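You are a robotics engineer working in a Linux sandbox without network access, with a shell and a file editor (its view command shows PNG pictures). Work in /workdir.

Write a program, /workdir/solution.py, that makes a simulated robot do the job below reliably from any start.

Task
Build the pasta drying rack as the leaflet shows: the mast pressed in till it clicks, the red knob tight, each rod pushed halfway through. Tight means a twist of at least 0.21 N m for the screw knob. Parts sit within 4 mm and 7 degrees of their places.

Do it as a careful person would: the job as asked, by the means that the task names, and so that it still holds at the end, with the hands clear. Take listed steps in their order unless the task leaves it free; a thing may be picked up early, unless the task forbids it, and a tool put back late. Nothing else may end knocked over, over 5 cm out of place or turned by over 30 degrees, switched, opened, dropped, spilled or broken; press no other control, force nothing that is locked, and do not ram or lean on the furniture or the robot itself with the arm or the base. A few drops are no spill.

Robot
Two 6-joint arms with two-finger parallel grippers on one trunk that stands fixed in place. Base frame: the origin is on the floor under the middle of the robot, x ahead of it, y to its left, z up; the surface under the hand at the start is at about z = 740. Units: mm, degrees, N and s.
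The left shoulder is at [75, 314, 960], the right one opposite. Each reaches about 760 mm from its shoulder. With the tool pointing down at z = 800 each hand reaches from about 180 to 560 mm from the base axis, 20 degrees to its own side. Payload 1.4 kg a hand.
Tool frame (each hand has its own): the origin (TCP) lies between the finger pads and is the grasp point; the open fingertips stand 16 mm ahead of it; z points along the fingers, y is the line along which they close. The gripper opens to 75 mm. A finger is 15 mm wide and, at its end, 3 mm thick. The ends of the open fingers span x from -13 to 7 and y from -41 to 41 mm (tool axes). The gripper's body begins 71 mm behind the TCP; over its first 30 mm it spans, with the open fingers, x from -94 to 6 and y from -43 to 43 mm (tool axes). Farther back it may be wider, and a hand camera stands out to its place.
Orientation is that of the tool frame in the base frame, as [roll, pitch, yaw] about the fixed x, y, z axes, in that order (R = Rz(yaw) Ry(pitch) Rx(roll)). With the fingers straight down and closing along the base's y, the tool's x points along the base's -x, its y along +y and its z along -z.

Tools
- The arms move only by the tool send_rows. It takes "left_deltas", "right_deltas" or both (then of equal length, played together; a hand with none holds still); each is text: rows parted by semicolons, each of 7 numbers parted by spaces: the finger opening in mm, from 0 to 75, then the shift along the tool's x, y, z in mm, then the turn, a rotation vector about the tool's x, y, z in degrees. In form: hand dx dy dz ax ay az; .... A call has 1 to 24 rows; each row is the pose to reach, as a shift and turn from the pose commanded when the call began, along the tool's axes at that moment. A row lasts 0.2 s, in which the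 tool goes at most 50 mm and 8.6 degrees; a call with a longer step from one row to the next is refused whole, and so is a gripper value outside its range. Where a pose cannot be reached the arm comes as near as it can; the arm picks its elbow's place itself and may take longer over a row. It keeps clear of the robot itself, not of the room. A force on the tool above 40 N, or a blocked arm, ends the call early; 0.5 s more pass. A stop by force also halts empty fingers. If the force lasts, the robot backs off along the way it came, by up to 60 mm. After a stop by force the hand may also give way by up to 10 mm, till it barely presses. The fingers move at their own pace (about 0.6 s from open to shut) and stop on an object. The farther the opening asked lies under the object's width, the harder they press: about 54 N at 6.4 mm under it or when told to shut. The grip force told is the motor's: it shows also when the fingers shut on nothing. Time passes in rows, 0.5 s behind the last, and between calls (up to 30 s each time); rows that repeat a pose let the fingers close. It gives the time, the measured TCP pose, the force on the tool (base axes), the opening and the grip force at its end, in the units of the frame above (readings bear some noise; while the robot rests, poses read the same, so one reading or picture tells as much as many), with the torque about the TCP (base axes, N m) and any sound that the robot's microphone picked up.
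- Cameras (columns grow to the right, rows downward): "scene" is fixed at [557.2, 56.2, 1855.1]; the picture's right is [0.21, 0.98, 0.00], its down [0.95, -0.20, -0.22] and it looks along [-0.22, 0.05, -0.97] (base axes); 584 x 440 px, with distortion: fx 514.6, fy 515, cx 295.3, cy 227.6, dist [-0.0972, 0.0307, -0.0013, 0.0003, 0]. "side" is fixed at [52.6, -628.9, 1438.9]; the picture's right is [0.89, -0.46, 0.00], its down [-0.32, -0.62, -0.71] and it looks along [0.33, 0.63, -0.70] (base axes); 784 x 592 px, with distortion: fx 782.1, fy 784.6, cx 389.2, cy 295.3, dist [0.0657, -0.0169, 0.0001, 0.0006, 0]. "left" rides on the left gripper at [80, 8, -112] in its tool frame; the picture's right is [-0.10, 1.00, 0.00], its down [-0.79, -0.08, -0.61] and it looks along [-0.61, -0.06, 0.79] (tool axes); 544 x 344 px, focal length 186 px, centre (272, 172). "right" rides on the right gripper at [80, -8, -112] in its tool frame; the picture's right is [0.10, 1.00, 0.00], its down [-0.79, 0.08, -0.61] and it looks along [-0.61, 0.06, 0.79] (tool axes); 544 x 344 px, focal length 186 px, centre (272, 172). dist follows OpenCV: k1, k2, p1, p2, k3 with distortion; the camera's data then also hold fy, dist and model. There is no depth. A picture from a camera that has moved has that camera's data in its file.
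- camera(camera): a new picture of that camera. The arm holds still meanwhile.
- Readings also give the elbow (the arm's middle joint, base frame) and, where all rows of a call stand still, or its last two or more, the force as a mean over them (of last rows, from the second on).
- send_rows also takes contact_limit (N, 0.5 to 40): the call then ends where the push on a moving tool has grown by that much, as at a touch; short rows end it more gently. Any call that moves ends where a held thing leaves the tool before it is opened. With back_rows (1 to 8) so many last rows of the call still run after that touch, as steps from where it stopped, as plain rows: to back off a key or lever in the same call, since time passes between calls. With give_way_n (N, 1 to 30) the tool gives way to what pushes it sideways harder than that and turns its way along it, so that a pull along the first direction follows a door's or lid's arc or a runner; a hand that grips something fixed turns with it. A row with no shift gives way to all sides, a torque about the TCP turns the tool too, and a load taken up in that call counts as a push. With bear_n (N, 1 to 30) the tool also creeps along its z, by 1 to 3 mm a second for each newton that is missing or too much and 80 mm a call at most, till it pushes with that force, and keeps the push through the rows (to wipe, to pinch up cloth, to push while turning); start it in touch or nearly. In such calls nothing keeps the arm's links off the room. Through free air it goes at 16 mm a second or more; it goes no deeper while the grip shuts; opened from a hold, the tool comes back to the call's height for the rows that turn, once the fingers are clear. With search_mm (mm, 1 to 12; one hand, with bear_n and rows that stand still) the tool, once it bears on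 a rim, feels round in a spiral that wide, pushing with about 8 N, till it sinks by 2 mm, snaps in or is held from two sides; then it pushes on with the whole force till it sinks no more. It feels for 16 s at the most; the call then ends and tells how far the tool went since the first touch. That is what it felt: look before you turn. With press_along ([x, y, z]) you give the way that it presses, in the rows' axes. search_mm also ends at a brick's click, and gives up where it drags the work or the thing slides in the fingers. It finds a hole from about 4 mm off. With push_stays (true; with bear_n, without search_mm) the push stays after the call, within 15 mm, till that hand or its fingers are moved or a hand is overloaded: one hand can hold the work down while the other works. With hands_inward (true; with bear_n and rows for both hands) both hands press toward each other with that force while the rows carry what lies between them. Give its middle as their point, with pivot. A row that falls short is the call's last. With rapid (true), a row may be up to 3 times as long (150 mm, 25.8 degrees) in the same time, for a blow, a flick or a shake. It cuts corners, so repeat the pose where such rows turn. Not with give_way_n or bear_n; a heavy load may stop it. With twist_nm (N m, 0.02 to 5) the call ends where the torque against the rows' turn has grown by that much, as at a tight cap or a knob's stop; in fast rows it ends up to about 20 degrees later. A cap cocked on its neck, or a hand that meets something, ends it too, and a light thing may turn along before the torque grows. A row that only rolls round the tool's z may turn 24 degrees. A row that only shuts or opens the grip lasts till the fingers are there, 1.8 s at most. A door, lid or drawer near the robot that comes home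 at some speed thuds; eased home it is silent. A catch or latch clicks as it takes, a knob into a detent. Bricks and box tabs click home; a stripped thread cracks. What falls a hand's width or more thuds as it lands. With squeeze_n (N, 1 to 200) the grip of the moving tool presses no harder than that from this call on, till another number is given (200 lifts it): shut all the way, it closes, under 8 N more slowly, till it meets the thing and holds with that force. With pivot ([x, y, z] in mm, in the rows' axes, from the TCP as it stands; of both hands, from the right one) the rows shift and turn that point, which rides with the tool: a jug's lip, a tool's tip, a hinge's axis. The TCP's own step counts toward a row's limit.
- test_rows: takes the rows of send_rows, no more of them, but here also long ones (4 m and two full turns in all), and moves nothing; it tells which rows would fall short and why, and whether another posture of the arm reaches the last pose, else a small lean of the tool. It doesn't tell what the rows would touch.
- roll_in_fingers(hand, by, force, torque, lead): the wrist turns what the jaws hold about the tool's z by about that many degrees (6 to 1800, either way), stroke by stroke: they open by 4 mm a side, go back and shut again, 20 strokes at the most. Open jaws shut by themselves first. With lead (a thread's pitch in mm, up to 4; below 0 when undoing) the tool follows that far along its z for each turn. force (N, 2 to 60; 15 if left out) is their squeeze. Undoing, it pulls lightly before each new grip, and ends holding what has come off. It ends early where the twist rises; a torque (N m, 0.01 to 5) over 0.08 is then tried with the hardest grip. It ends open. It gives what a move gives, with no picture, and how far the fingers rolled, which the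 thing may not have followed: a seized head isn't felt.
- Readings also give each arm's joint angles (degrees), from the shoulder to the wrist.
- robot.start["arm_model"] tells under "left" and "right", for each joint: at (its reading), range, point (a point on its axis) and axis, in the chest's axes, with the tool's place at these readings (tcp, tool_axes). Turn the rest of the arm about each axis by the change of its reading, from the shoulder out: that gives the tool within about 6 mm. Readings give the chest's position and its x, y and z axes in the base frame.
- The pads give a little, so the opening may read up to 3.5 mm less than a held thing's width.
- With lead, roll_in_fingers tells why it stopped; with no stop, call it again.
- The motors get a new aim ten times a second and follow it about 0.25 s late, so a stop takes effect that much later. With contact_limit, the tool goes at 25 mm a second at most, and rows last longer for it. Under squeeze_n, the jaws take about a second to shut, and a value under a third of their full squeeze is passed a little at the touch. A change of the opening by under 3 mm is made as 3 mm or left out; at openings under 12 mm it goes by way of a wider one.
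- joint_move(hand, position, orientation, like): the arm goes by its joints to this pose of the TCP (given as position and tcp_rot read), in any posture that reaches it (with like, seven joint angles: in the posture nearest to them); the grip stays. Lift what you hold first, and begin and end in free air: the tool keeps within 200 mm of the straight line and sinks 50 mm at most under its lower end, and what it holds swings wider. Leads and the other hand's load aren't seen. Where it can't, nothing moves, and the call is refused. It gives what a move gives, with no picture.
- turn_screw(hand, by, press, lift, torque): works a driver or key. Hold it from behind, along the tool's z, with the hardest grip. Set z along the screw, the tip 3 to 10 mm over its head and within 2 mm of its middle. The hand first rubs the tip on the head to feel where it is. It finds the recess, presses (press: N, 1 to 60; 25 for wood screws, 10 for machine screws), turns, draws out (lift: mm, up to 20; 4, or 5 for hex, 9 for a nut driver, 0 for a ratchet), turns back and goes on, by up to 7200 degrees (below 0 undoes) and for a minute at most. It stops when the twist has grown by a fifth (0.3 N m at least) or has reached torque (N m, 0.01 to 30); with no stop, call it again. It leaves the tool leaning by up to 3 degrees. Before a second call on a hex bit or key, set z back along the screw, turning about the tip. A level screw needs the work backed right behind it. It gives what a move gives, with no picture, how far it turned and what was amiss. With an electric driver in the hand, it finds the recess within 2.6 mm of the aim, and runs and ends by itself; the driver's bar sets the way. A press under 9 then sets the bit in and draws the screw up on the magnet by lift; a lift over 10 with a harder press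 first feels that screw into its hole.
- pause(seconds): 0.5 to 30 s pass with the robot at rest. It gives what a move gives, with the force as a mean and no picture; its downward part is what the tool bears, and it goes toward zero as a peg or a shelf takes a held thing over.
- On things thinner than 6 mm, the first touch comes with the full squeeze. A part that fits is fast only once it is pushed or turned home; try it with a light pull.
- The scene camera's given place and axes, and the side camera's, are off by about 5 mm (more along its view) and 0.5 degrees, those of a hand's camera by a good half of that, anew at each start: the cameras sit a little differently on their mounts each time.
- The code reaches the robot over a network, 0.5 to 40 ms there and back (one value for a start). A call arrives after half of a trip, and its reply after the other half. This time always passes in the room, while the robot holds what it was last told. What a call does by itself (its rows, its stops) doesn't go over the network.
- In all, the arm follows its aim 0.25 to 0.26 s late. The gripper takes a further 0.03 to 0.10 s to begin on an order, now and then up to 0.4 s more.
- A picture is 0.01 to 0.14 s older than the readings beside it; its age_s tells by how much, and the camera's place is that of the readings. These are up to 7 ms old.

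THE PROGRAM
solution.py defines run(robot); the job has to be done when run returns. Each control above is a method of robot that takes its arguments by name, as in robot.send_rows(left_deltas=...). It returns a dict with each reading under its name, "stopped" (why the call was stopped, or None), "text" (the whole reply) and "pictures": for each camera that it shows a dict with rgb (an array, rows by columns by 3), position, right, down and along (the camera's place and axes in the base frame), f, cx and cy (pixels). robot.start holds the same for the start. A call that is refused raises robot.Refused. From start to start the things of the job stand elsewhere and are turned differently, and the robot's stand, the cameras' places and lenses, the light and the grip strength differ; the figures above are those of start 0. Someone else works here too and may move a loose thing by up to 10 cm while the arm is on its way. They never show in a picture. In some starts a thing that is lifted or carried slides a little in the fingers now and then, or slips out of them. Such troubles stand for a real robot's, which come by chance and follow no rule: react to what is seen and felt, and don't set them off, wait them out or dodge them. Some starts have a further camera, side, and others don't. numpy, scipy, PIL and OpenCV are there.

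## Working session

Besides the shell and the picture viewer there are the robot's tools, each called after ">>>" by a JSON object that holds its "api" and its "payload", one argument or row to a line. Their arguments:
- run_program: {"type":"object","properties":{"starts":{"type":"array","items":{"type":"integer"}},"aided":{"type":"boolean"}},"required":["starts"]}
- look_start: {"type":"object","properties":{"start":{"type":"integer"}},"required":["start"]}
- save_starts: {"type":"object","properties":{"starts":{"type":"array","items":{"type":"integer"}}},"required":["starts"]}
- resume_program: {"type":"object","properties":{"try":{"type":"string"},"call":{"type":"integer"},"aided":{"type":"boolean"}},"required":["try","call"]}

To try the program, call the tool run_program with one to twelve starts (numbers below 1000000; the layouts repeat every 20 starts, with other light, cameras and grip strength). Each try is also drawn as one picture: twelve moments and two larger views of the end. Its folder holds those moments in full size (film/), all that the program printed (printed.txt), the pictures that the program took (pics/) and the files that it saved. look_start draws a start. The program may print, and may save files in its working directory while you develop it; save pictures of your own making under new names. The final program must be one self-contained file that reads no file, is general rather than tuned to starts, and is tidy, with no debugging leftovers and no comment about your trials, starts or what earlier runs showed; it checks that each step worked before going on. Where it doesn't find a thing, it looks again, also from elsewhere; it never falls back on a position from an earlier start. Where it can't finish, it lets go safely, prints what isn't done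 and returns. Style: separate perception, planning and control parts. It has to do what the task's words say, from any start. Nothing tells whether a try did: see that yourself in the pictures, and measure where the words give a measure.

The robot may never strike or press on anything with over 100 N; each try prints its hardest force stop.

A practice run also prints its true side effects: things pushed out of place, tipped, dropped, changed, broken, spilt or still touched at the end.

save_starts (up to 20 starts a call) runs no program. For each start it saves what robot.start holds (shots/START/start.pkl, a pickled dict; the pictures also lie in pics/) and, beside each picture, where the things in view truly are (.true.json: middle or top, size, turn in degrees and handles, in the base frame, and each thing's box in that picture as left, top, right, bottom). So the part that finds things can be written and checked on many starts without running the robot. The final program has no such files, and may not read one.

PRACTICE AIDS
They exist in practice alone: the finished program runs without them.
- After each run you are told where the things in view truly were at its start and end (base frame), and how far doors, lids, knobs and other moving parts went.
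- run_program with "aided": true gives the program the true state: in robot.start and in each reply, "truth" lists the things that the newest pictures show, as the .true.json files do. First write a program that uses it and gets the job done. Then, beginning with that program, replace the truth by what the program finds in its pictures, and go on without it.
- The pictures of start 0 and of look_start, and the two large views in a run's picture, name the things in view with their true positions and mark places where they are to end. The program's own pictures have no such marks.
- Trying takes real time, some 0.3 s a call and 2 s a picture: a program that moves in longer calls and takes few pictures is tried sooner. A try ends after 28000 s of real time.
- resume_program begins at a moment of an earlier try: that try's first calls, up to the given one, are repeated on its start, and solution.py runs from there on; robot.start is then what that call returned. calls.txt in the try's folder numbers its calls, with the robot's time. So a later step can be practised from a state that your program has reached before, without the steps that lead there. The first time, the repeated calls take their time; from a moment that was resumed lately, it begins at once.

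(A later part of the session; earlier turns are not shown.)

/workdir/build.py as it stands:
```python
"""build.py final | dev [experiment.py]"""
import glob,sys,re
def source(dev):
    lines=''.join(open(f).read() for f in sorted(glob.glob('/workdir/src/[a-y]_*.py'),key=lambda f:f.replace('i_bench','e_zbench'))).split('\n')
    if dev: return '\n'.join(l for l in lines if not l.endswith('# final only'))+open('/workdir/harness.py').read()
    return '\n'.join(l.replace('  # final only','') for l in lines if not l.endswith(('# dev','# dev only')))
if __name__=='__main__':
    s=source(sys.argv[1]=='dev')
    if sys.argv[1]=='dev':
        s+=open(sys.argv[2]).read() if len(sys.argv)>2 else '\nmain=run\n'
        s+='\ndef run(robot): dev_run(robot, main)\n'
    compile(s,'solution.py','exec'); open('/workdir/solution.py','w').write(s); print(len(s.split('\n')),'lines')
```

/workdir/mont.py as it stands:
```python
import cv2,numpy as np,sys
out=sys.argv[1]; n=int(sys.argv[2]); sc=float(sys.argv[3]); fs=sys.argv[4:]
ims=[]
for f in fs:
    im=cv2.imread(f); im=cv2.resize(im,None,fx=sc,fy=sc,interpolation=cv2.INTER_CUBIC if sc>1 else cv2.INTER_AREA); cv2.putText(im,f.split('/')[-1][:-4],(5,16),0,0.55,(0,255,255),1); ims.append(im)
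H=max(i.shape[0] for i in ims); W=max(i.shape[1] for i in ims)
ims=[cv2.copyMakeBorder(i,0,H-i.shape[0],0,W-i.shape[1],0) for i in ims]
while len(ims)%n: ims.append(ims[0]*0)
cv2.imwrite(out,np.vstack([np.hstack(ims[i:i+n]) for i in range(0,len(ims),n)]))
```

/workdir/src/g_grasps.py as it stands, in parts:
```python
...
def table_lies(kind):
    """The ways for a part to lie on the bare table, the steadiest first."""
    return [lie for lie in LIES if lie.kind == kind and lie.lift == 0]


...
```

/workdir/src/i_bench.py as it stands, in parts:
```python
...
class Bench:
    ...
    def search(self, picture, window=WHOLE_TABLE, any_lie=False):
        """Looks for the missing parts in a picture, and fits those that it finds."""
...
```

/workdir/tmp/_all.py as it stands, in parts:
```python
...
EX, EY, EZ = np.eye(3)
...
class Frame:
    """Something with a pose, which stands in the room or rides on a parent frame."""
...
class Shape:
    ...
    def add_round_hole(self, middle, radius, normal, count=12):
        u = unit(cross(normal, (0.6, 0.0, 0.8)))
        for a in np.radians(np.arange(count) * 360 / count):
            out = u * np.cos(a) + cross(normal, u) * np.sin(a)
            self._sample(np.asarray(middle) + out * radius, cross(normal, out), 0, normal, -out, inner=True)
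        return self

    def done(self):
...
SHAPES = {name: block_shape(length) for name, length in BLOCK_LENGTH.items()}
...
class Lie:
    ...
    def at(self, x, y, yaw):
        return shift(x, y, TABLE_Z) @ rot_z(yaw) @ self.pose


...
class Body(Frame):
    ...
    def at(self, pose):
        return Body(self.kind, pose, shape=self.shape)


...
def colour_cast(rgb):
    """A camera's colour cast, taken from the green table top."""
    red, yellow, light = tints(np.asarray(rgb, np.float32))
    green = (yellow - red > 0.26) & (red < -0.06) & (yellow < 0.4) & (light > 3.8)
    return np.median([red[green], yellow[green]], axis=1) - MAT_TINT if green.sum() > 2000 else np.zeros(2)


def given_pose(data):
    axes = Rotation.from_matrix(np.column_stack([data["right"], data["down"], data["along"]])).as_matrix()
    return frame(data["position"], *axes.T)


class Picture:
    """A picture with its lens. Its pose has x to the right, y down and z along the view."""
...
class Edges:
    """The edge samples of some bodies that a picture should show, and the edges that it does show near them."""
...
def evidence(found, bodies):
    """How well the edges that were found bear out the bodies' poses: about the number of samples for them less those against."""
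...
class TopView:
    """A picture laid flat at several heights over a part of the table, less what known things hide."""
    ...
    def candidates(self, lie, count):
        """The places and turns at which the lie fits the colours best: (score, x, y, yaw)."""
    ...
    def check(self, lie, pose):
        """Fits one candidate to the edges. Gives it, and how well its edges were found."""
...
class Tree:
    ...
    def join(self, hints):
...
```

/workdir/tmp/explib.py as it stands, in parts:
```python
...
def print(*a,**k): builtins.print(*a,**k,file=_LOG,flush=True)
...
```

```bash
cd /workdir; cat harness.py | head -120; cat dev.py | head -60
```

```text
# ---- development harness (not part of the final program) ----
import builtins, pickle, traceback, time, os, io, sys
np.set_printoptions(precision=2, suppress=True, linewidth=220, formatter={'float': lambda v: '%.2f' % v})
class _Dev:
    log = None; robot = None; calls = None; first = 0; traces = []; level = 1; pics = True; snaps = True; n = 0; t = 0; start = None
def note(*a, level=1):
    if level <= _Dev.level:
        builtins.print('%4d %6.1f' % (_Dev.n, _Dev.t), *[('%.2f' % v if isinstance(v, float) else str(v).replace('np.float64', '')) for v in a], file=_Dev.log or sys.stdout, flush=True)
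def show(edges, estimator):
    p = edges.picture; name = getattr(p, 'tag', 'x')
    if len(edges):
        note('  pic', name, 'sup %.2f/%d' % edges.support(), ' '.join('%s:%.2f/%d' % (b.kind[:5], *edges.support(b)) for b in edges.bodies if edges.support(b)[1] > 5 and edges.support(b)[0] < .8))
    if _Dev.pics:
        s = 2; im = cv2.resize((255 * (p.rgb / 255) ** 0.75).astype(np.uint8)[:, :, ::-1], None, fx=s, fy=s, interpolation=cv2.INTER_CUBIC)
        if len(edges):
            trust = edges.misses(0.7)[1]
            for u, o, w in zip(p.project(edges.points())[0], edges.outline, trust):
                cv2.circle(im, tuple(np.round(((u + 0.5) * s - 0.5) * 16).astype(int)), 12, (0, 0, 255) if o and w < .1 else (0, 255, 255) if o else (255, 0, 255), -1, cv2.LINE_AA, 4)
        os.makedirs('fit', exist_ok=True); cv2.imwrite('fit/%s.jpg' % name, im, [1, 88])
def trace(arm, start, wanted, free):
    _Dev.traces.append((_Dev.n, arm.side, start, wanted, arm.hand.motors, arm.aim, arm.ways, free, arm.held and arm.held.kind, arm.carrying(arm.hand.angles)))
class _Robot:
    def __init__(s, robot): s.r = robot; s.start = robot.start; s.Refused = robot.Refused
    def __getattr__(s, name):
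        def call(**k):
            o = getattr(s.r, name)(**k); _Dev.n += 1; _Dev.t = o.get('t', _Dev.t); pickle.dump((name, k, o), _Dev.calls); _Dev.first = _Dev.first or _Dev.n
            if o.get('stopped') or 'short' in o['text']: note('!!', ' | '.join(l for l in o['text'].split('\n') if 'stop' in l or 'short' in l))
            for l in o['text'].split('\n'):
                if any(w in l for w in ('sound', 'heard', 'click', 'thud', 'crack')): note('SOUND', l, [k for k in o if not k.startswith(('left', 'right', 'chest'))])
            return o
        return call
_picture = Rig.picture
def _tagged(self, name, data=None):
    p = _picture(self, name, data); p.tag = '%04d_%s' % (_Dev.n, name); return p
Rig.picture = _tagged
def _shared():
    return {**{'shape' + k: v for k, v in SHAPES.items()}, **{'lie%d' % k: v for k, v in enumerate(LIES)}, 'stand': STAND}
def save_state(job, name, quiet=False):
    ids = {id(v): k for k, v in _shared().items()}
    class P(pickle.Pickler):
        def persistent_id(s, o):
            if isinstance(o, _Robot) or type(o).__name__ == 'Replay': return 'robot'
            if isinstance(o, type) and globals().get(o.__name__) is o: return 'class:' + o.__name__
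            return ids.get(id(o))
    os.makedirs('st', exist_ok=True)
    with open(('st/%s.pkl' if quiet else 'state_%s.pkl') % name, 'wb') as f: P(f).dump((job, _Dev.n))
    if not quiet: note('STATE', name, 'call', _Dev.n)
def load_state(path, robot):
    table = {**_shared(), 'robot': robot}
    class U(pickle.Unpickler):
        def persistent_load(s, k): return globals()[k[6:]] if k.startswith('class:') else table[k]
    job, _Dev.n = U(open(path, 'rb')).load(); return job
def _snap(cls, name):
    inner = getattr(cls, name)
    def outer(self, *a, **k):
        if _Dev.log and _Dev.snaps: save_state((self, name, a, k), '%04d_%s' % (_Dev.n, name), True)
        return inner(self, *a, **k)
    setattr(cls, name, outer)
for _n in ('inspect', 'confirm'): _snap(Worker, _n)
def dev_run(robot, main):
    _Dev.calls = open('log.pkl', 'wb'); pickle.dump(robot.start, _Dev.calls); _Dev.log = open('log.txt', 'w'); t = time.process_time(); w = time.time()
    try: main(_Robot(robot))
    except BaseException: note(traceback.format_exc()); builtins.print('CRASH', traceback.format_exc()[-300:])
    note('END cpu %.0f real %.0f' % (time.process_time() - t, time.time() - w))
    _Dev.calls.close(); open('first.txt', 'w').write(str(_Dev.first)); note('mem', __import__('resource').getrusage(0).ru_maxrss // 1024); pickle.dump(_Dev.traces, open('traces.pkl', 'wb'))


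def spy(winder):
    robot = winder.fitter.rig.robot
    if not getattr(_Dev, 'spy', False): return ''
    t = robot.camera(camera='scene').get('truth'); t = t['things'] if isinstance(t, dict) else t
    d = {x['name']: x for x in t or []}
    if 'screw knob' not in d: return None
    rel = d['screw knob']['yaw'] - heading(winder.bench.rack[1].pose[:3, 0])
    return 'rel %.0f z %.0f capture %.0f' % (rel % 360, d['screw knob']['centre'][2], (rel + winder.fitter.wound) % 90)
import glob,pickle,json,sys,os
import numpy as np
np.set_printoptions(precision=2,suppress=True,linewidth=220)
import build
_src=build.source(True); open('/workdir/tmp/_all.py','w').write(_src); G={'__name__':'sol'}; exec(compile(_src,'/workdir/tmp/_all.py','exec'),G)
globals().update({k:v for k,v in G.items() if not k.startswith('__')}); Dev=G['_Dev']
NAMES={'marble foot':'foot','rack mast':'mast','short cross block':'short block','medium cross block':'medium block','long cross block':'long block','square spacer':'spacer','round collar':'collar','screw knob':'knob','drying rod':'rod','rod rest':'rest'}
def truth_bodies(things):
    out=[]
    for t in things:
        k=NAMES.get(t['name'])
        if k not in SHAPES: continue
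        P=shift(*t['centre'])@rot_z(t['yaw'])
        if t['tilt']>45: P=P@rot_x(-90)
        out.append(Body(k,P@shift(*-SHAPES[k].middle)))
    return out
def overlay(pic,bodies,scale=3,colour=(0,255,255),img=None,others=()):
    im=img if img is not None else cv2.resize((255*(pic.rgb/255)**0.75).astype(np.uint8)[:,:,::-1],None,fx=scale,fy=scale,interpolation=cv2.INTER_CUBIC)
    e=Edges(pic,bodies,others)
    for u,o in zip(e.pixels,e.outline):
        cv2.circle(im,tuple(np.round(((u+0.5)*scale-0.5)*16).astype(int)),int(6+3*scale),colour if o else (255,0,255),-1,cv2.LINE_AA,4)
    return im
def grid(ims,n,out='/workdir/tmp/a.png'):
    H=max(i.shape[0] for i in ims); W=max(i.shape[1] for i in ims)
    ims=[cv2.copyMakeBorder(i,0,H-i.shape[0],0,W-i.shape[1],0) for i in ims]
    while len(ims)%n: ims.append(ims[0]*0)
    cv2.imwrite(out,np.vstack([np.hstack(ims[i:i+n]) for i in range(0,len(ims),n)]))
def read_pose(o,h):
    T=shift(*o[h+'_position']); T[:3,:3]=Rotation.from_euler('xyz',o[h+'_tcp_rot'],degrees=True).as_matrix(); return T
def read_log(run):
    f=open(f'/workdir/runs/{run}/log.pkl','rb'); st=pickle.load(f); log=[]
    if isinstance(st,tuple): return st
    while True:
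        try: log.append(pickle.load(f))
        except Exception: return st,log
def walk(run):
    st,log=read_log(run); cur=dict(st); out=[]
    for n,k,o in log:
        cur=dict(cur); cur.update(o); out.append((n,k,cur))
    return st,out
class Replay:
    """Gives back the logged replies from call n+1 on."""
    Refused=Exception
    def __init__(s,run): s.start,s.log=read_log(run); s.first=int(open(f'/workdir/runs/{run}/first.txt').read())
    def __getattr__(s,name):
        def call(**k):
            Dev.n+=1; n,kk,o=s.log[Dev.n-s.first]; assert n==name,(n,name); return o
        return call
def redo(run,n,replay=None):
    f=glob.glob(f'/workdir/runs/{run}/st/%04d_*'%n)[0]; w,name,a,k=load_state(f,replay or Replay(run)); cwd=os.getcwd(); os.chdir('/workdir/tmp')
    try: return w,getattr(w,name)(*a,**k)
    finally: os.chdir(cwd)
def plot(panels,out='/workdir/tmp/a.png',W=1100,H=220):
    ims=[]
    for title,series in panels:
        im=np.full((H,W,3),255,np.uint8); series=[np.asarray(s,float) for s in series]; lo=min(np.nanmin(s) for s in series); hi=max(np.nanmax(s) for s in series)+1e-9
        for s,c in zip(series,[(200,0,0),(0,0,220),(0,150,0),(0,150,200),(150,0,150)]):
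            pts=np.column_stack([np.linspace(10,W-10,len(s)),H-10-(s-lo)/(hi-lo)*(H-30)]).astype(np.int32); cv2.polylines(im,[pts],False,c,1,cv2.LINE_AA)
            for p in pts: cv2.circle(im,tuple(p),2,c,-1)
        cv2.putText(im,'%s  [%.2f, %.2f]'%(title,lo,hi),(10,14),0,.5,(0,0,0)); im[-1]=0; ims.append(im)
```

```bash
cd /workdir; P=runs/036_start115/pics; python3 mont.py tmp/a.png 2 1.35 $P/064_right.png $P/065_left.png $P/073_right.png $P/074_left.png $P/080_right.png $P/081_left.png $P/114_right.png $P/115_left.png; cat $P/081_left.json | head -c 900
```

```text
{"position": [652.8, 83.7, 821.7], "right": [0.5587, 0.0132, 0.8292], "down": [-0.6457, 0.6344, 0.425], "along": [-0.5205, -0.7729, 0.3629], "f": 185.5, "cx": 272.0, "cy": 172.0, "age_s": 0.018}
```

View /workdir/tmp/a.png

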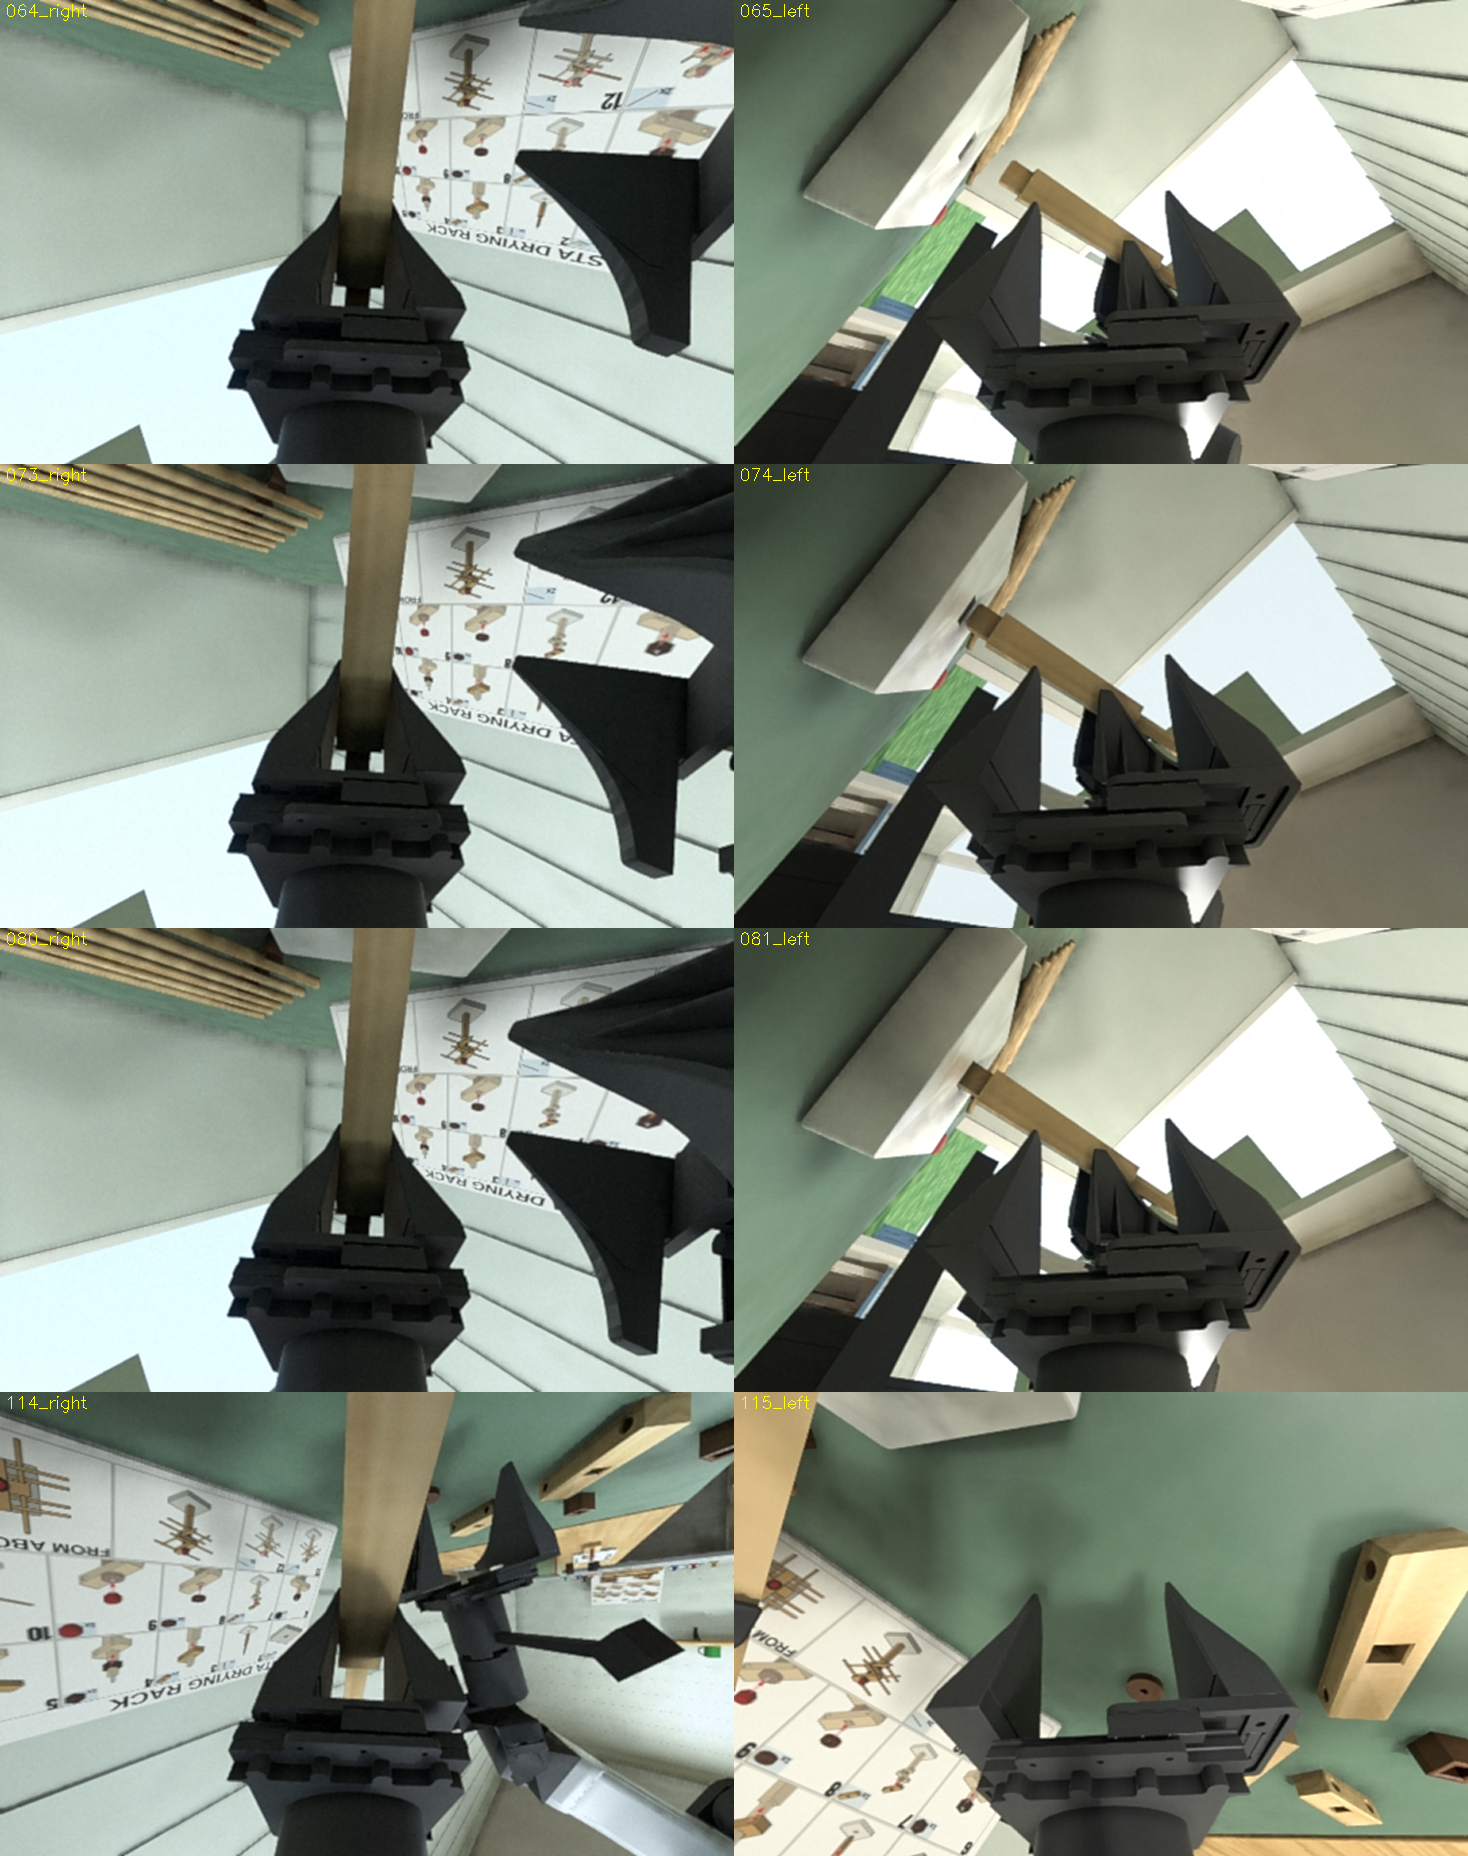

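```bash
cd /workdir; grep -v " pic \|STATE\|trials" runs/034_start95/log.txt | awk '/approach mast/{f=1} f{print; n++} n>62{exit}' | cut -c1-260
```

```text
  44   77.2 approach mast right -11.96 stop 0.00 [531.72 -90.57 881.92] [0.68 -0.61 -0.40]
  46   83.6 doubts [0.75 1.06 2.36]
  50   95.2   rack pushed? [25.90 3.71 14.80]
  50   95.2 in hand [-1.75 0.98 3.72 -1.98 -0.61 -0.71] [0.78 50.00 0.75 59.00]
  50   95.2   align True 33.68 [3.29 5.75 0.00 0.89 0.03 1.99] [0.46 0.73]
  58  102.1   rack pushed? [39.97 30.74 30.39]
  58  102.1 in hand [-0.86 0.77 0.31 -1.66 -1.09 -0.59] [0.81 48.00 0.74 77.00]
  58  102.1   align True 3.98 [-0.21 -0.70 0.00 0.06 -0.25 1.56] [0.35 0.39]
  65  107.1   rack pushed? [36.58 26.66 26.68]
  65  107.1 in hand [-0.18 0.31 -0.68 -1.13 0.10 -0.51] [0.81 48.00 0.77 77.00]
  65  107.1   align True 3.92 [-0.55 0.08 0.00 0.24 -0.19 2.72] [0.31 0.36]
  72  112.2   rack pushed? [35.46 25.22 25.51]
  72  112.2 in hand [-0.09 0.25 -0.08 -0.91 -0.01 -0.44] [0.79 48.00 0.76 76.00]
  72  112.2   align True 3.77 [0.18 -0.50 0.00 0.49 -0.40 3.21] [0.31 0.34]
  79  117.0   rack pushed? [38.86 26.45 28.42]
  79  117.0 in hand [-0.13 0.29 -0.20 -0.92 -0.03 -0.37] [0.81 48.00 0.73 77.00]
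  79  117.0   align True 3.47 [-0.11 0.58 0.00 1.47 -0.39 3.34] [0.30 0.34]
  85  124.3   push 0.0 N left 18.36 [0.03 2.28 0.00 0.56 -0.08 0.26] [0.02 1.59 -1.59 1.38 2.09 0.89]
  86  125.6   push 0.0 N left 18.02 [0.36 0.78 0.00 0.44 -0.03 -0.04] [-0.14 1.59 -0.64 0.21 1.71 0.45]
  87  126.9   push 1.5 N left 17.53 [-0.72 0.94 0.00 0.34 -0.12 0.09] [0.04 2.03 1.02 -1.20 0.41 -0.04]
  88  128.2   push 3.0 N left 17.30 [2.86 -1.03 0.00 -0.29 -0.66 0.24] [-0.45 2.46 1.20 -0.50 -2.50 0.33]
  90  128.2 in hand [1.76 0.21 -3.26 0.41 1.37 0.26] [0.77 48.00 0.58 71.00]
  90  128.2   stuck at -0.59 [-1.53 1.73 0.00 0.23 0.63 -0.12]
  94  130.9   rack pushed? [38.32 29.00 28.54]
  94  130.9 in hand [-0.75 -0.26 0.79 1.03 -0.22 0.35] [0.73 48.00 0.69 74.00]
  94  130.9   align True 1.10 [-0.72 -3.21 0.00 -0.66 0.13 -1.02] [0.38 0.39]
 101  135.6   rack pushed? [33.10 23.75 23.34]
 101  135.6 in hand [-0.15 0.14 -0.05 -0.27 -0.22 -0.05] [0.81 48.00 0.56 73.00]
 101  135.6   align True 1.09 [0.09 -0.14 0.00 -1.41 0.29 0.55] [0.41 0.36]
 108  140.0   rack pushed? [39.12 30.07 29.24]
 108  140.0 in hand [0.40 -0.21 -1.28 0.77 0.44 0.28] [0.79 48.00 0.68 74.00]
 108  140.0   align True 1.22 [-1.40 -1.68 0.00 -1.19 0.72 -0.76] [0.34 0.35]
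 115  144.8 in hand [-0.04 -0.16 -0.18 0.74 0.01 0.33] [0.77 48.00 0.60 70.00]
 115  144.8   align True 1.84 [-1.38 0.02 0.00 -0.25 0.59 -2.22] [0.33 0.34]
 122  149.4   rack pushed? [40.67 31.12 31.18]
 122  149.4 in hand [0.08 -0.15 0.19 0.61 -0.07 0.23] [0.81 48.00 0.62 69.00]
 122  149.4   align True 2.32 [-0.63 0.57 0.00 -0.78 0.44 -2.27] [0.32 0.33]
 128  156.7   push 0.0 N left 15.16 [0.68 0.67 0.00 0.06 -0.04 -0.04] [0.03 -1.77 0.91 -1.07 0.03 -0.52]
 129  158.0   push 0.0 N left 13.67 [-0.90 1.11 0.00 -0.32 -0.72 0.48] [-0.05 1.02 1.05 -1.36 -0.12 0.67]
 130  159.3   push 1.5 N left 13.48 [0.49 0.15 0.00 -0.41 -0.83 0.29] [-0.82 1.46 1.44 -1.21 -1.88 0.87]
 131  160.6   push 3.0 N left 13.63 [0.60 -0.16 0.00 -0.44 -0.88 0.28] [-0.83 2.00 1.66 -0.89 -3.07 0.86]
 133  160.6   rack pushed? [39.72 30.34 31.03]
 133  160.6 in hand [-0.79 0.24 1.51 -0.65 -0.54 -0.26] [0.77 48.00 0.78 72.00]
 133  160.6   stuck at -3.65 [2.36 1.39 0.00 -0.26 -1.44 1.03]
 137  164.2   rack pushed? [39.56 30.03 29.74]
 137  164.2 in hand [-0.02 -0.06 -0.63 0.63 0.10 0.39] [0.81 48.00 0.60 68.00]
 137  164.2   align True -2.08 [1.86 -0.49 0.00 0.25 -0.13 -1.05] [0.36 0.37]
 144  169.1   rack pushed? [42.96 32.25 32.44]
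 144  169.1 in hand [0.51 -0.09 1.07 0.52 -0.10 0.26] [0.81 48.00 0.64 74.00]
 144  169.1   align True -0.12 [0.31 -1.29 0.00 0.06 0.24 -1.54] [0.33 0.34]
 151  173.8 in hand [-0.29 -0.14 0.04 0.53 -0.06 0.19] [0.81 48.00 0.64 73.00]
 151  173.8   align True 1.15 [0.59 -2.48 0.00 -0.88 0.24 -1.34] [0.31 0.33]
 158  178.2   rack pushed? [41.92 32.23 32.00]
 158  178.2 in hand [0.74 -0.13 -0.59 0.20 -0.06 0.08] [0.79 48.00 0.62 72.00]
 158  178.2   align True 1.97 [-0.42 -0.58 0.00 -0.08 0.07 -2.09] [0.34 0.33]
 165  183.0   rack pushed? [42.78 32.76 33.04]
 165  183.0 in hand [0.47 0.04 -0.09 0.37 0.04 0.27] [0.79 48.00 0.63 71.00]
 165  183.0   align True 2.04 [-1.46 -2.09 0.00 -0.77 0.31 -2.03] [0.29 0.32]
 171  190.1   push 0.0 N left 9.56 [1.31 -0.88 0.00 -0.47 -0.06 -0.18] [-0.28 -2.42 1.34 -1.55 -0.16 -0.65]
 172  192.2   push 8.0 N left 0.01 [-0.64 -0.15 0.00 -0.10 0.97 -0.22] [-0.00 0.19 2.38 1.16 -4.43 -0.91]
 173  193.9   push 14.0 N left 0.28 [-0.14 -0.27 0.00 0.06 0.13 -0.11] [0.31 3.25 3.46 2.14 -8.32 -0.84]
 174  194.6 !! right hand out of reach, approached as far as the arm can: row 1 (row 1: the arm would meet the other arm; short by 31.0 mm and 5.0 degrees)
 176  196.3 !! right hand out of reach, approached as far as the arm can: row 2 (row 2: the arm would meet the other arm; short by 12.0 mm and 2.0 degrees)
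```

```bash
cd /workdir; ls runs/036_start109/pics | grep png | sed -n 95,240p | tr '\n' ' '; grep -c . runs/036_start109/calls.txt; grep -h "!!" runs/03[0-4]_*/log.txt | cut -c13-150 | sed 's/[0-9.]\+/N/g' | sort | uniq -c | sort -rn | head
```

```text
413_left.png 418_left.png 425_left.png 428_right.png 432_scene.png 434_left.png 440_left.png 443_left.png 444_right.png 448_left.png 449_right.png 456_left.png 457_right.png 459_left.png 460_right.png 464_left.png 465_right.png 468_left.png 469_right.png 476_left.png 477_right.png 480_left.png 481_right.png 486_left.png 487_right.png 491_left.png 492_right.png 496_left.png 497_right.png 500_left.png 501_right.png 505_left.png 506_right.png 510_left.png 511_right.png 515_left.png 516_right.png 519_left.png 520_right.png 525_left.png 526_right.png 529_left.png 530_right.png 534_left.png 535_right.png 542_left.png 543_right.png 551_left.png 552_right.png 555_left.png 556_right.png 557_left.png 558_right.png 559_left.png 560_right.png 561_left.png 562_right.png 566_left.png 567_right.png 570_left.png 571_right.png 574_left.png 575_right.png 582_left.png 583_right.png 592_left.png 593_right.png 599_left.png 600_right.png 605_left.png 606_right.png 612_left.png 613_right.png 616_left.png 617_right.png 625_left.png 626_right.png 630_left.png 631_right.png 634_left.png 635_right.png 636_left.png 637_right.png 638_left.png 639_right.png 640_left.png 641_right.png 645_left.png 646_right.png 649_left.png 650_right.png 654_left.png 655_right.png 660_left.png 661_right.png 665_left.png 666_right.png 671_left.png 672_right.png 675_left.png 676_right.png 683_left.png 684_right.png 687_left.png 688_right.png 691_left.png 692_right.png 694_left.png 695_right.png 696_left.png 697_right.png 698_left.png 699_right.png 703_left.png 704_right.png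 707_left.png 708_right.png 711_left.png 712_right.png 714_left.png 715_right.png 719_left.png 720_right.png 723_left.png 724_right.png 727_left.png 728_right.png 732_left.png 733_right.png 743_scene.png 745_left.png 753_left.png 755_scene.png 757_left.png 765_left.png 768_left.png 776_left.png 780_left.png 788_left.png 793_left.png 800_left.png 803_left.png 811_left.png 815_left.png 822_left.png 770
      5 !! stops so far: N | stopped in row N (right hand): the arm was blocked; the commanded pose is now the measured one
      3 !! right hand out of reach, approached as far as the arm can: row N (row N: the arm would meet the other arm; short by N mm and N deg
      2 !! stops so far: N | stopped in row N (left hand): the arm was blocked; the commanded pose is now the measured one
      2 !! right hand out of reach, approached as far as the arm can: row N (row N: the arm would meet the other arm; short by N mm and N degr
      1 !! stops so far: N | stopped in row N (left hand): the held thing left the tool; the commanded pose is now the measured one
      1 !! stopped in row N (left hand): the torque grew by the amount asked; the commanded pose is now the measured one
```

```bash
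cd /workdir; P=runs/036_start109/pics; ls $P | grep png | sed -n 76,100p | tr '\n' ' '; python3 mont.py tmp/a.png 3 1.0 $(ls $P/*.png | sed -n 86,103p)
```

```text
319_left.png 320_right.png 324_left.png 331_scene.png 333_left.png 340_left.png 343_left.png 352_left.png 355_left.png 363_left.png 368_left.png 376_left.png 378_left.png 386_left.png 391_scene.png 393_left.png 401_left.png 403_scene.png 405_left.png 413_left.png 418_left.png 425_left.png 428_right.png 432_scene.png 434_left.png 
```

View /workdir/tmp/a.png

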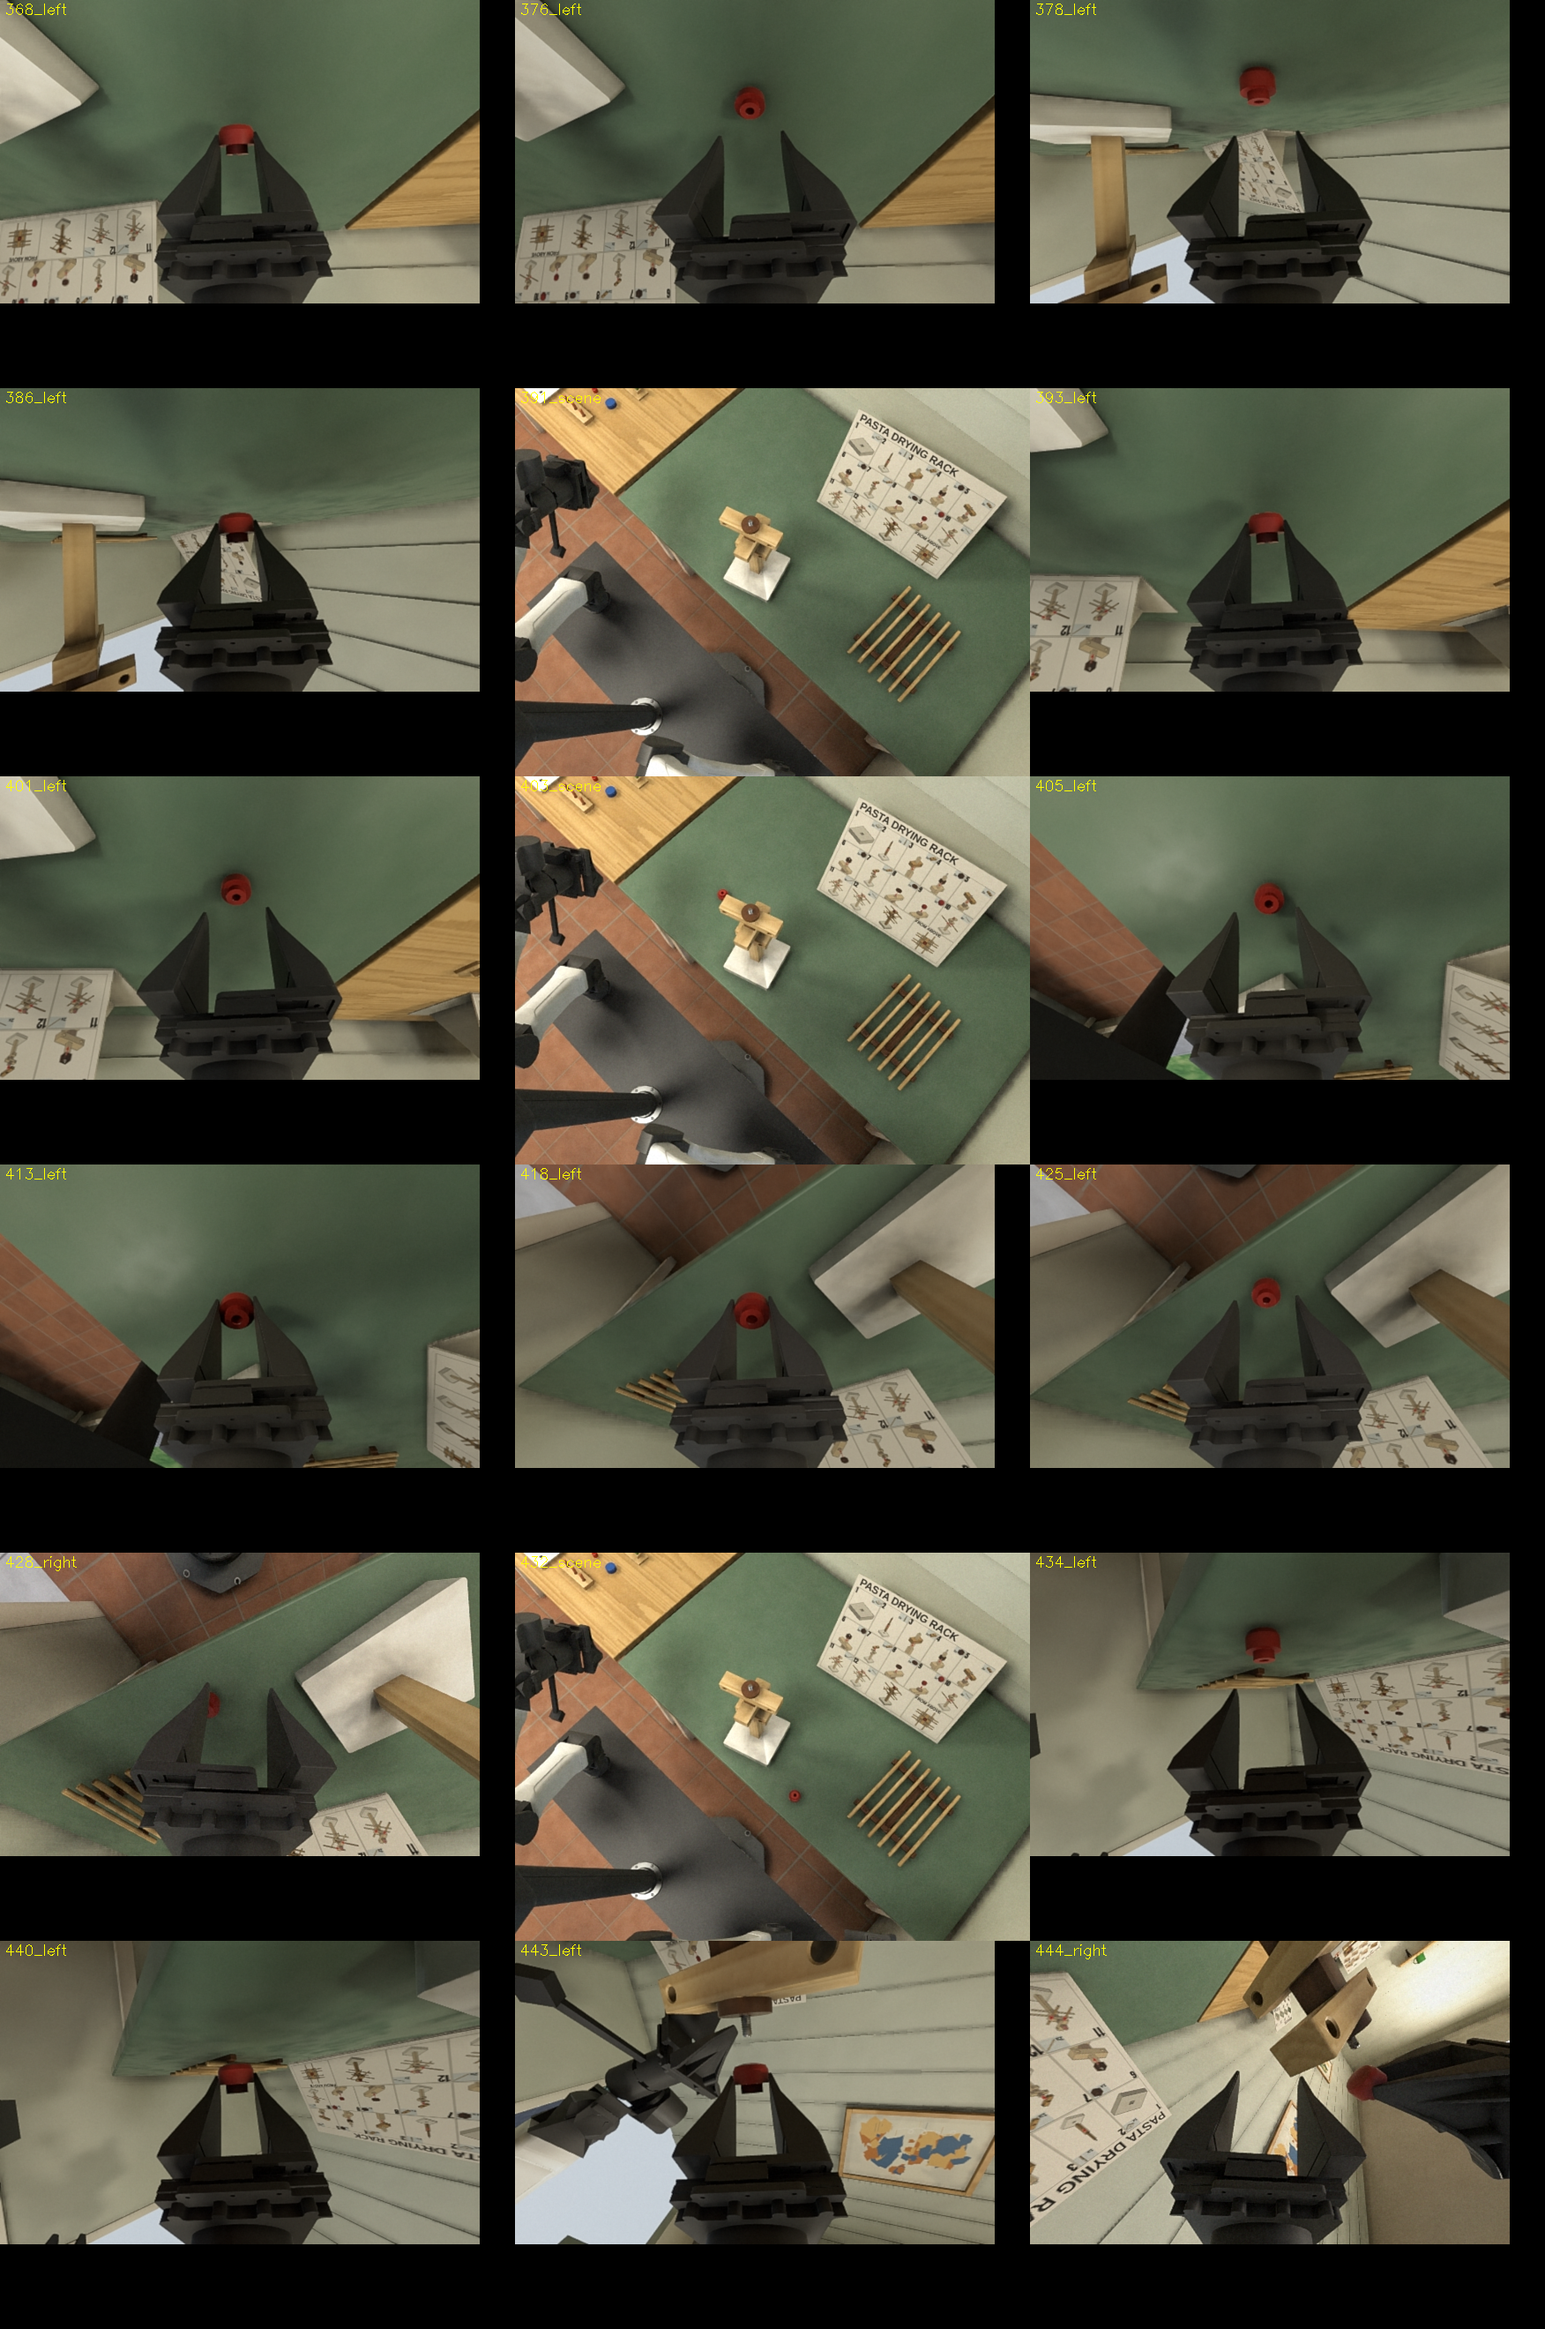

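```bash
cd /workdir; for d in runs/036_* runs/034_start8* runs/034_start9*; do echo $d $(stat -c %y $d/pics/000_scene.png | cut -c12-19) $(stat -c %y $d/film.png | cut -c12-19); done; cat > tmp/x_knob.py <<'EOF'
from dev import *
import sys
SHAPES['knob'].add_round_hole((0,0,0),4.2,-EZ).done()
def load(run,name):
    d=json.load(open(f'/workdir/runs/{run}/pics/{name}.json')); d['rgb']=cv2.imread(f'/workdir/runs/{run}/pics/{name}.png')[:,:,::-1].copy()
    cam=name.split('_')[1]; r0=cv2.imread(f'/workdir/runs/{run}/pics/000_{cam}.png')[:,:,::-1].copy()
    return Picture(Frame(given_pose(d)),d,colour_cast(r0))
def test(run,name):
    pic=load(run,name); view=TopView(pic,[]); out=[]
    for lie in table_lies('knob'):
        best=None
        for score,*spot in view.candidates(lie,3):
            body,share,holes,filling=view.check(lie,lie.at(*spot))
            e=Edges(pic,[body]); e.search(2)
            r=(round(evidence([e],[body]),1),round(score,2),round(share,2),round(holes,2),round(filling,2),len(e))
            best=max(best,r) if best else r
        out.append(best and ' '.join(str(float(x)) for x in best))
    if any(out): print(run[-3:],name,' | '.join(map(str,out)))
if __name__=='__main__':
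    run=sys.argv[1]
    for n in sys.argv[2:]: test(run,n)
EOF
./py tmp/x_knob.py 036_start109 331_scene 333_left 352_left 355_left 376_left 378_left 401_left 403_scene 405_left 425_left 432_scene 434_left; ./py tmp/x_knob.py 036_start109 $(ls runs/036_start109/pics | grep png | sed -n 3,12p | sed 's/.png//')
```

```text
runs/036_start101 00:00:00 00:00:00
runs/036_start102 00:00:00 00:00:00
runs/036_start105 00:00:00 00:00:00
runs/036_start106 00:00:00 00:00:00
runs/036_start108 00:00:00 00:00:00
runs/036_start109 00:00:00 00:00:00
runs/036_start112 00:00:00 00:00:00
runs/036_start113 00:00:00 00:00:00
runs/036_start114 00:00:00 00:00:00
runs/036_start115 00:00:00 00:00:00
runs/036_start98 00:00:00 00:00:00
runs/036_start99 00:00:00 00:00:00
runs/034_start86 00:00:00 00:00:00
runs/034_start89 00:00:00 00:00:00
runs/034_start90 00:00:00 00:00:00
runs/034_start91 00:00:00 00:00:00
runs/034_start92 00:00:00 00:00:00
runs/034_start95 00:00:00 00:00:00
runs/034_start96 00:00:00 00:00:00
runs/034_start97 00:00:00 00:00:00
109 331_scene 10.5 0.98 0.93 0.8 0.7599999904632568 27.0 | 23.8 0.99 0.97 0.0 0.7699999809265137 94.0 | 21.6 0.99 1.0 0.8 0.7699999809265137 46.0
109 333_left 14.3 1.0 0.82 0.8 0.699999988079071 49.0 | -0.2 1.0 0.49 0.8 0.5099999904632568 66.0 | 7.2 1.0 0.72 0.8 0.6899999976158142 47.0
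109 352_left 11.5 0.99 1.0 0.8 0.7799999713897705 23.0 | 16.8 1.0 0.67 1.0 0.7599999904632568 68.0 | 10.2 1.0 0.79 0.8 0.6700000166893005 32.0
109 355_left 1.9 0.99 0.53 0.8 0.6200000047683716 47.0 | 15.1 1.0 0.64 0.8 0.5899999737739563 67.0 | 12.2 1.0 0.95 0.8 0.699999988079071 63.0
109 376_left 10.1 1.0 0.96 0.8 0.800000011920929 24.0 | 33.7 1.0 0.97 1.0 0.800000011920929 95.0 | 2.9 1.0 0.63 0.8 0.6800000071525574 51.0
109 378_left -1.3 1.0 0.58 0.8 0.49000000953674316 48.0 | 24.0 1.0 0.92 1.0 0.7200000286102295 80.0 | 8.5 1.0 0.73 0.8 0.7200000286102295 46.0
109 401_left 13.5 0.99 1.0 0.8 0.7799999713897705 27.0 | 35.8 0.99 0.93 1.0 0.800000011920929 94.0 | 4.9 1.0 0.63 0.8 0.6100000143051147 42.0
109 403_scene 9.0 0.69 0.86 0.8 0.5699999928474426 29.0 | 26.3 0.68 0.9 1.0 0.550000011920929 97.0 | 21.8 0.98 1.0 0.8 0.5799999833106995 45.0
109 405_left 13.5 1.0 1.0 0.8 0.7900000214576721 28.0 | 26.2 1.0 0.8 1.0 0.7599999904632568 93.0 | 8.5 1.0 0.81 0.8 0.7300000190734863 40.0
109 425_left 12.5 1.0 1.0 0.8 0.800000011920929 25.0 | 32.1 1.0 0.9 1.0 0.75 95.0 | 8.6 1.0 0.67 0.8 0.7400000095367432 53.0
109 432_scene 14.5 0.97 1.0 0.8 0.8199999928474426 29.0 | 28.4 0.97 0.94 1.0 0.800000011920929 72.0 | 16.4 0.98 1.0 0.8 0.7699999809265137 46.0
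109 434_left -8.3 0.77 0.37 0.8 0.36000001430511475 53.0 | 3.3 1.0 0.53 0.8 0.33000001311302185 61.0 | -2.7 1.0 0.45 0.8 0.3100000023841858 51.0
109 000_scene 14.5 0.98 1.0 0.8 0.7400000095367432 29.0 | 22.2 0.98 1.0 0.0 0.800000011920929 93.0 | 23.4 0.99 1.0 0.8 0.7799999713897705 54.0
109 000_side 15.0 0.99 1.0 0.8 0.7699999809265137 30.0 | 25.0 0.99 0.93 0.0 0.7799999713897705 96.0 | 9.9 1.0 0.69 0.8 0.6700000166893005 49.0
109 004_scene 14.5 0.99 1.0 0.8 0.7200000286102295 29.0 | 23.9 0.99 0.97 0.0 0.7900000214576721 94.0 | 25.4 0.99 1.0 0.8 0.800000011920929 51.0
109 007_left 18.8 0.99 0.98 0.8 0.7699999809265137 40.0 | 16.9 0.99 0.93 0.25 0.7300000190734863 82.0 | 15.6 1.0 0.76 0.8 0.7300000190734863 44.0
109 012_left 19.0 0.99 1.0 0.8 0.8299999833106995 38.0 | 15.4 0.99 0.91 0.0 0.8199999928474426 84.0 | 12.1 1.0 0.75 0.8 0.7300000190734863 53.0
109 016_right 19.1 1.0 0.95 0.8 0.7799999713897705 41.0 | 17.4 1.0 0.95 0.25 0.7699999809265137 80.0 | 21.7 0.7 0.9 0.0 0.7300000190734863 92.0
109 018_right 20.5 1.0 1.0 0.8 0.7900000214576721 41.0 | 20.7 1.0 0.95 0.25 0.75 83.0 | 20.5 1.0 0.91 0.8 0.75 50.0
109 021_right 20.0 1.0 0.98 0.8 0.8100000023841858 40.0 | 16.0 1.0 0.91 0.17 0.75 82.0 | 15.1 1.0 0.78 0.8 0.75 54.0
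```

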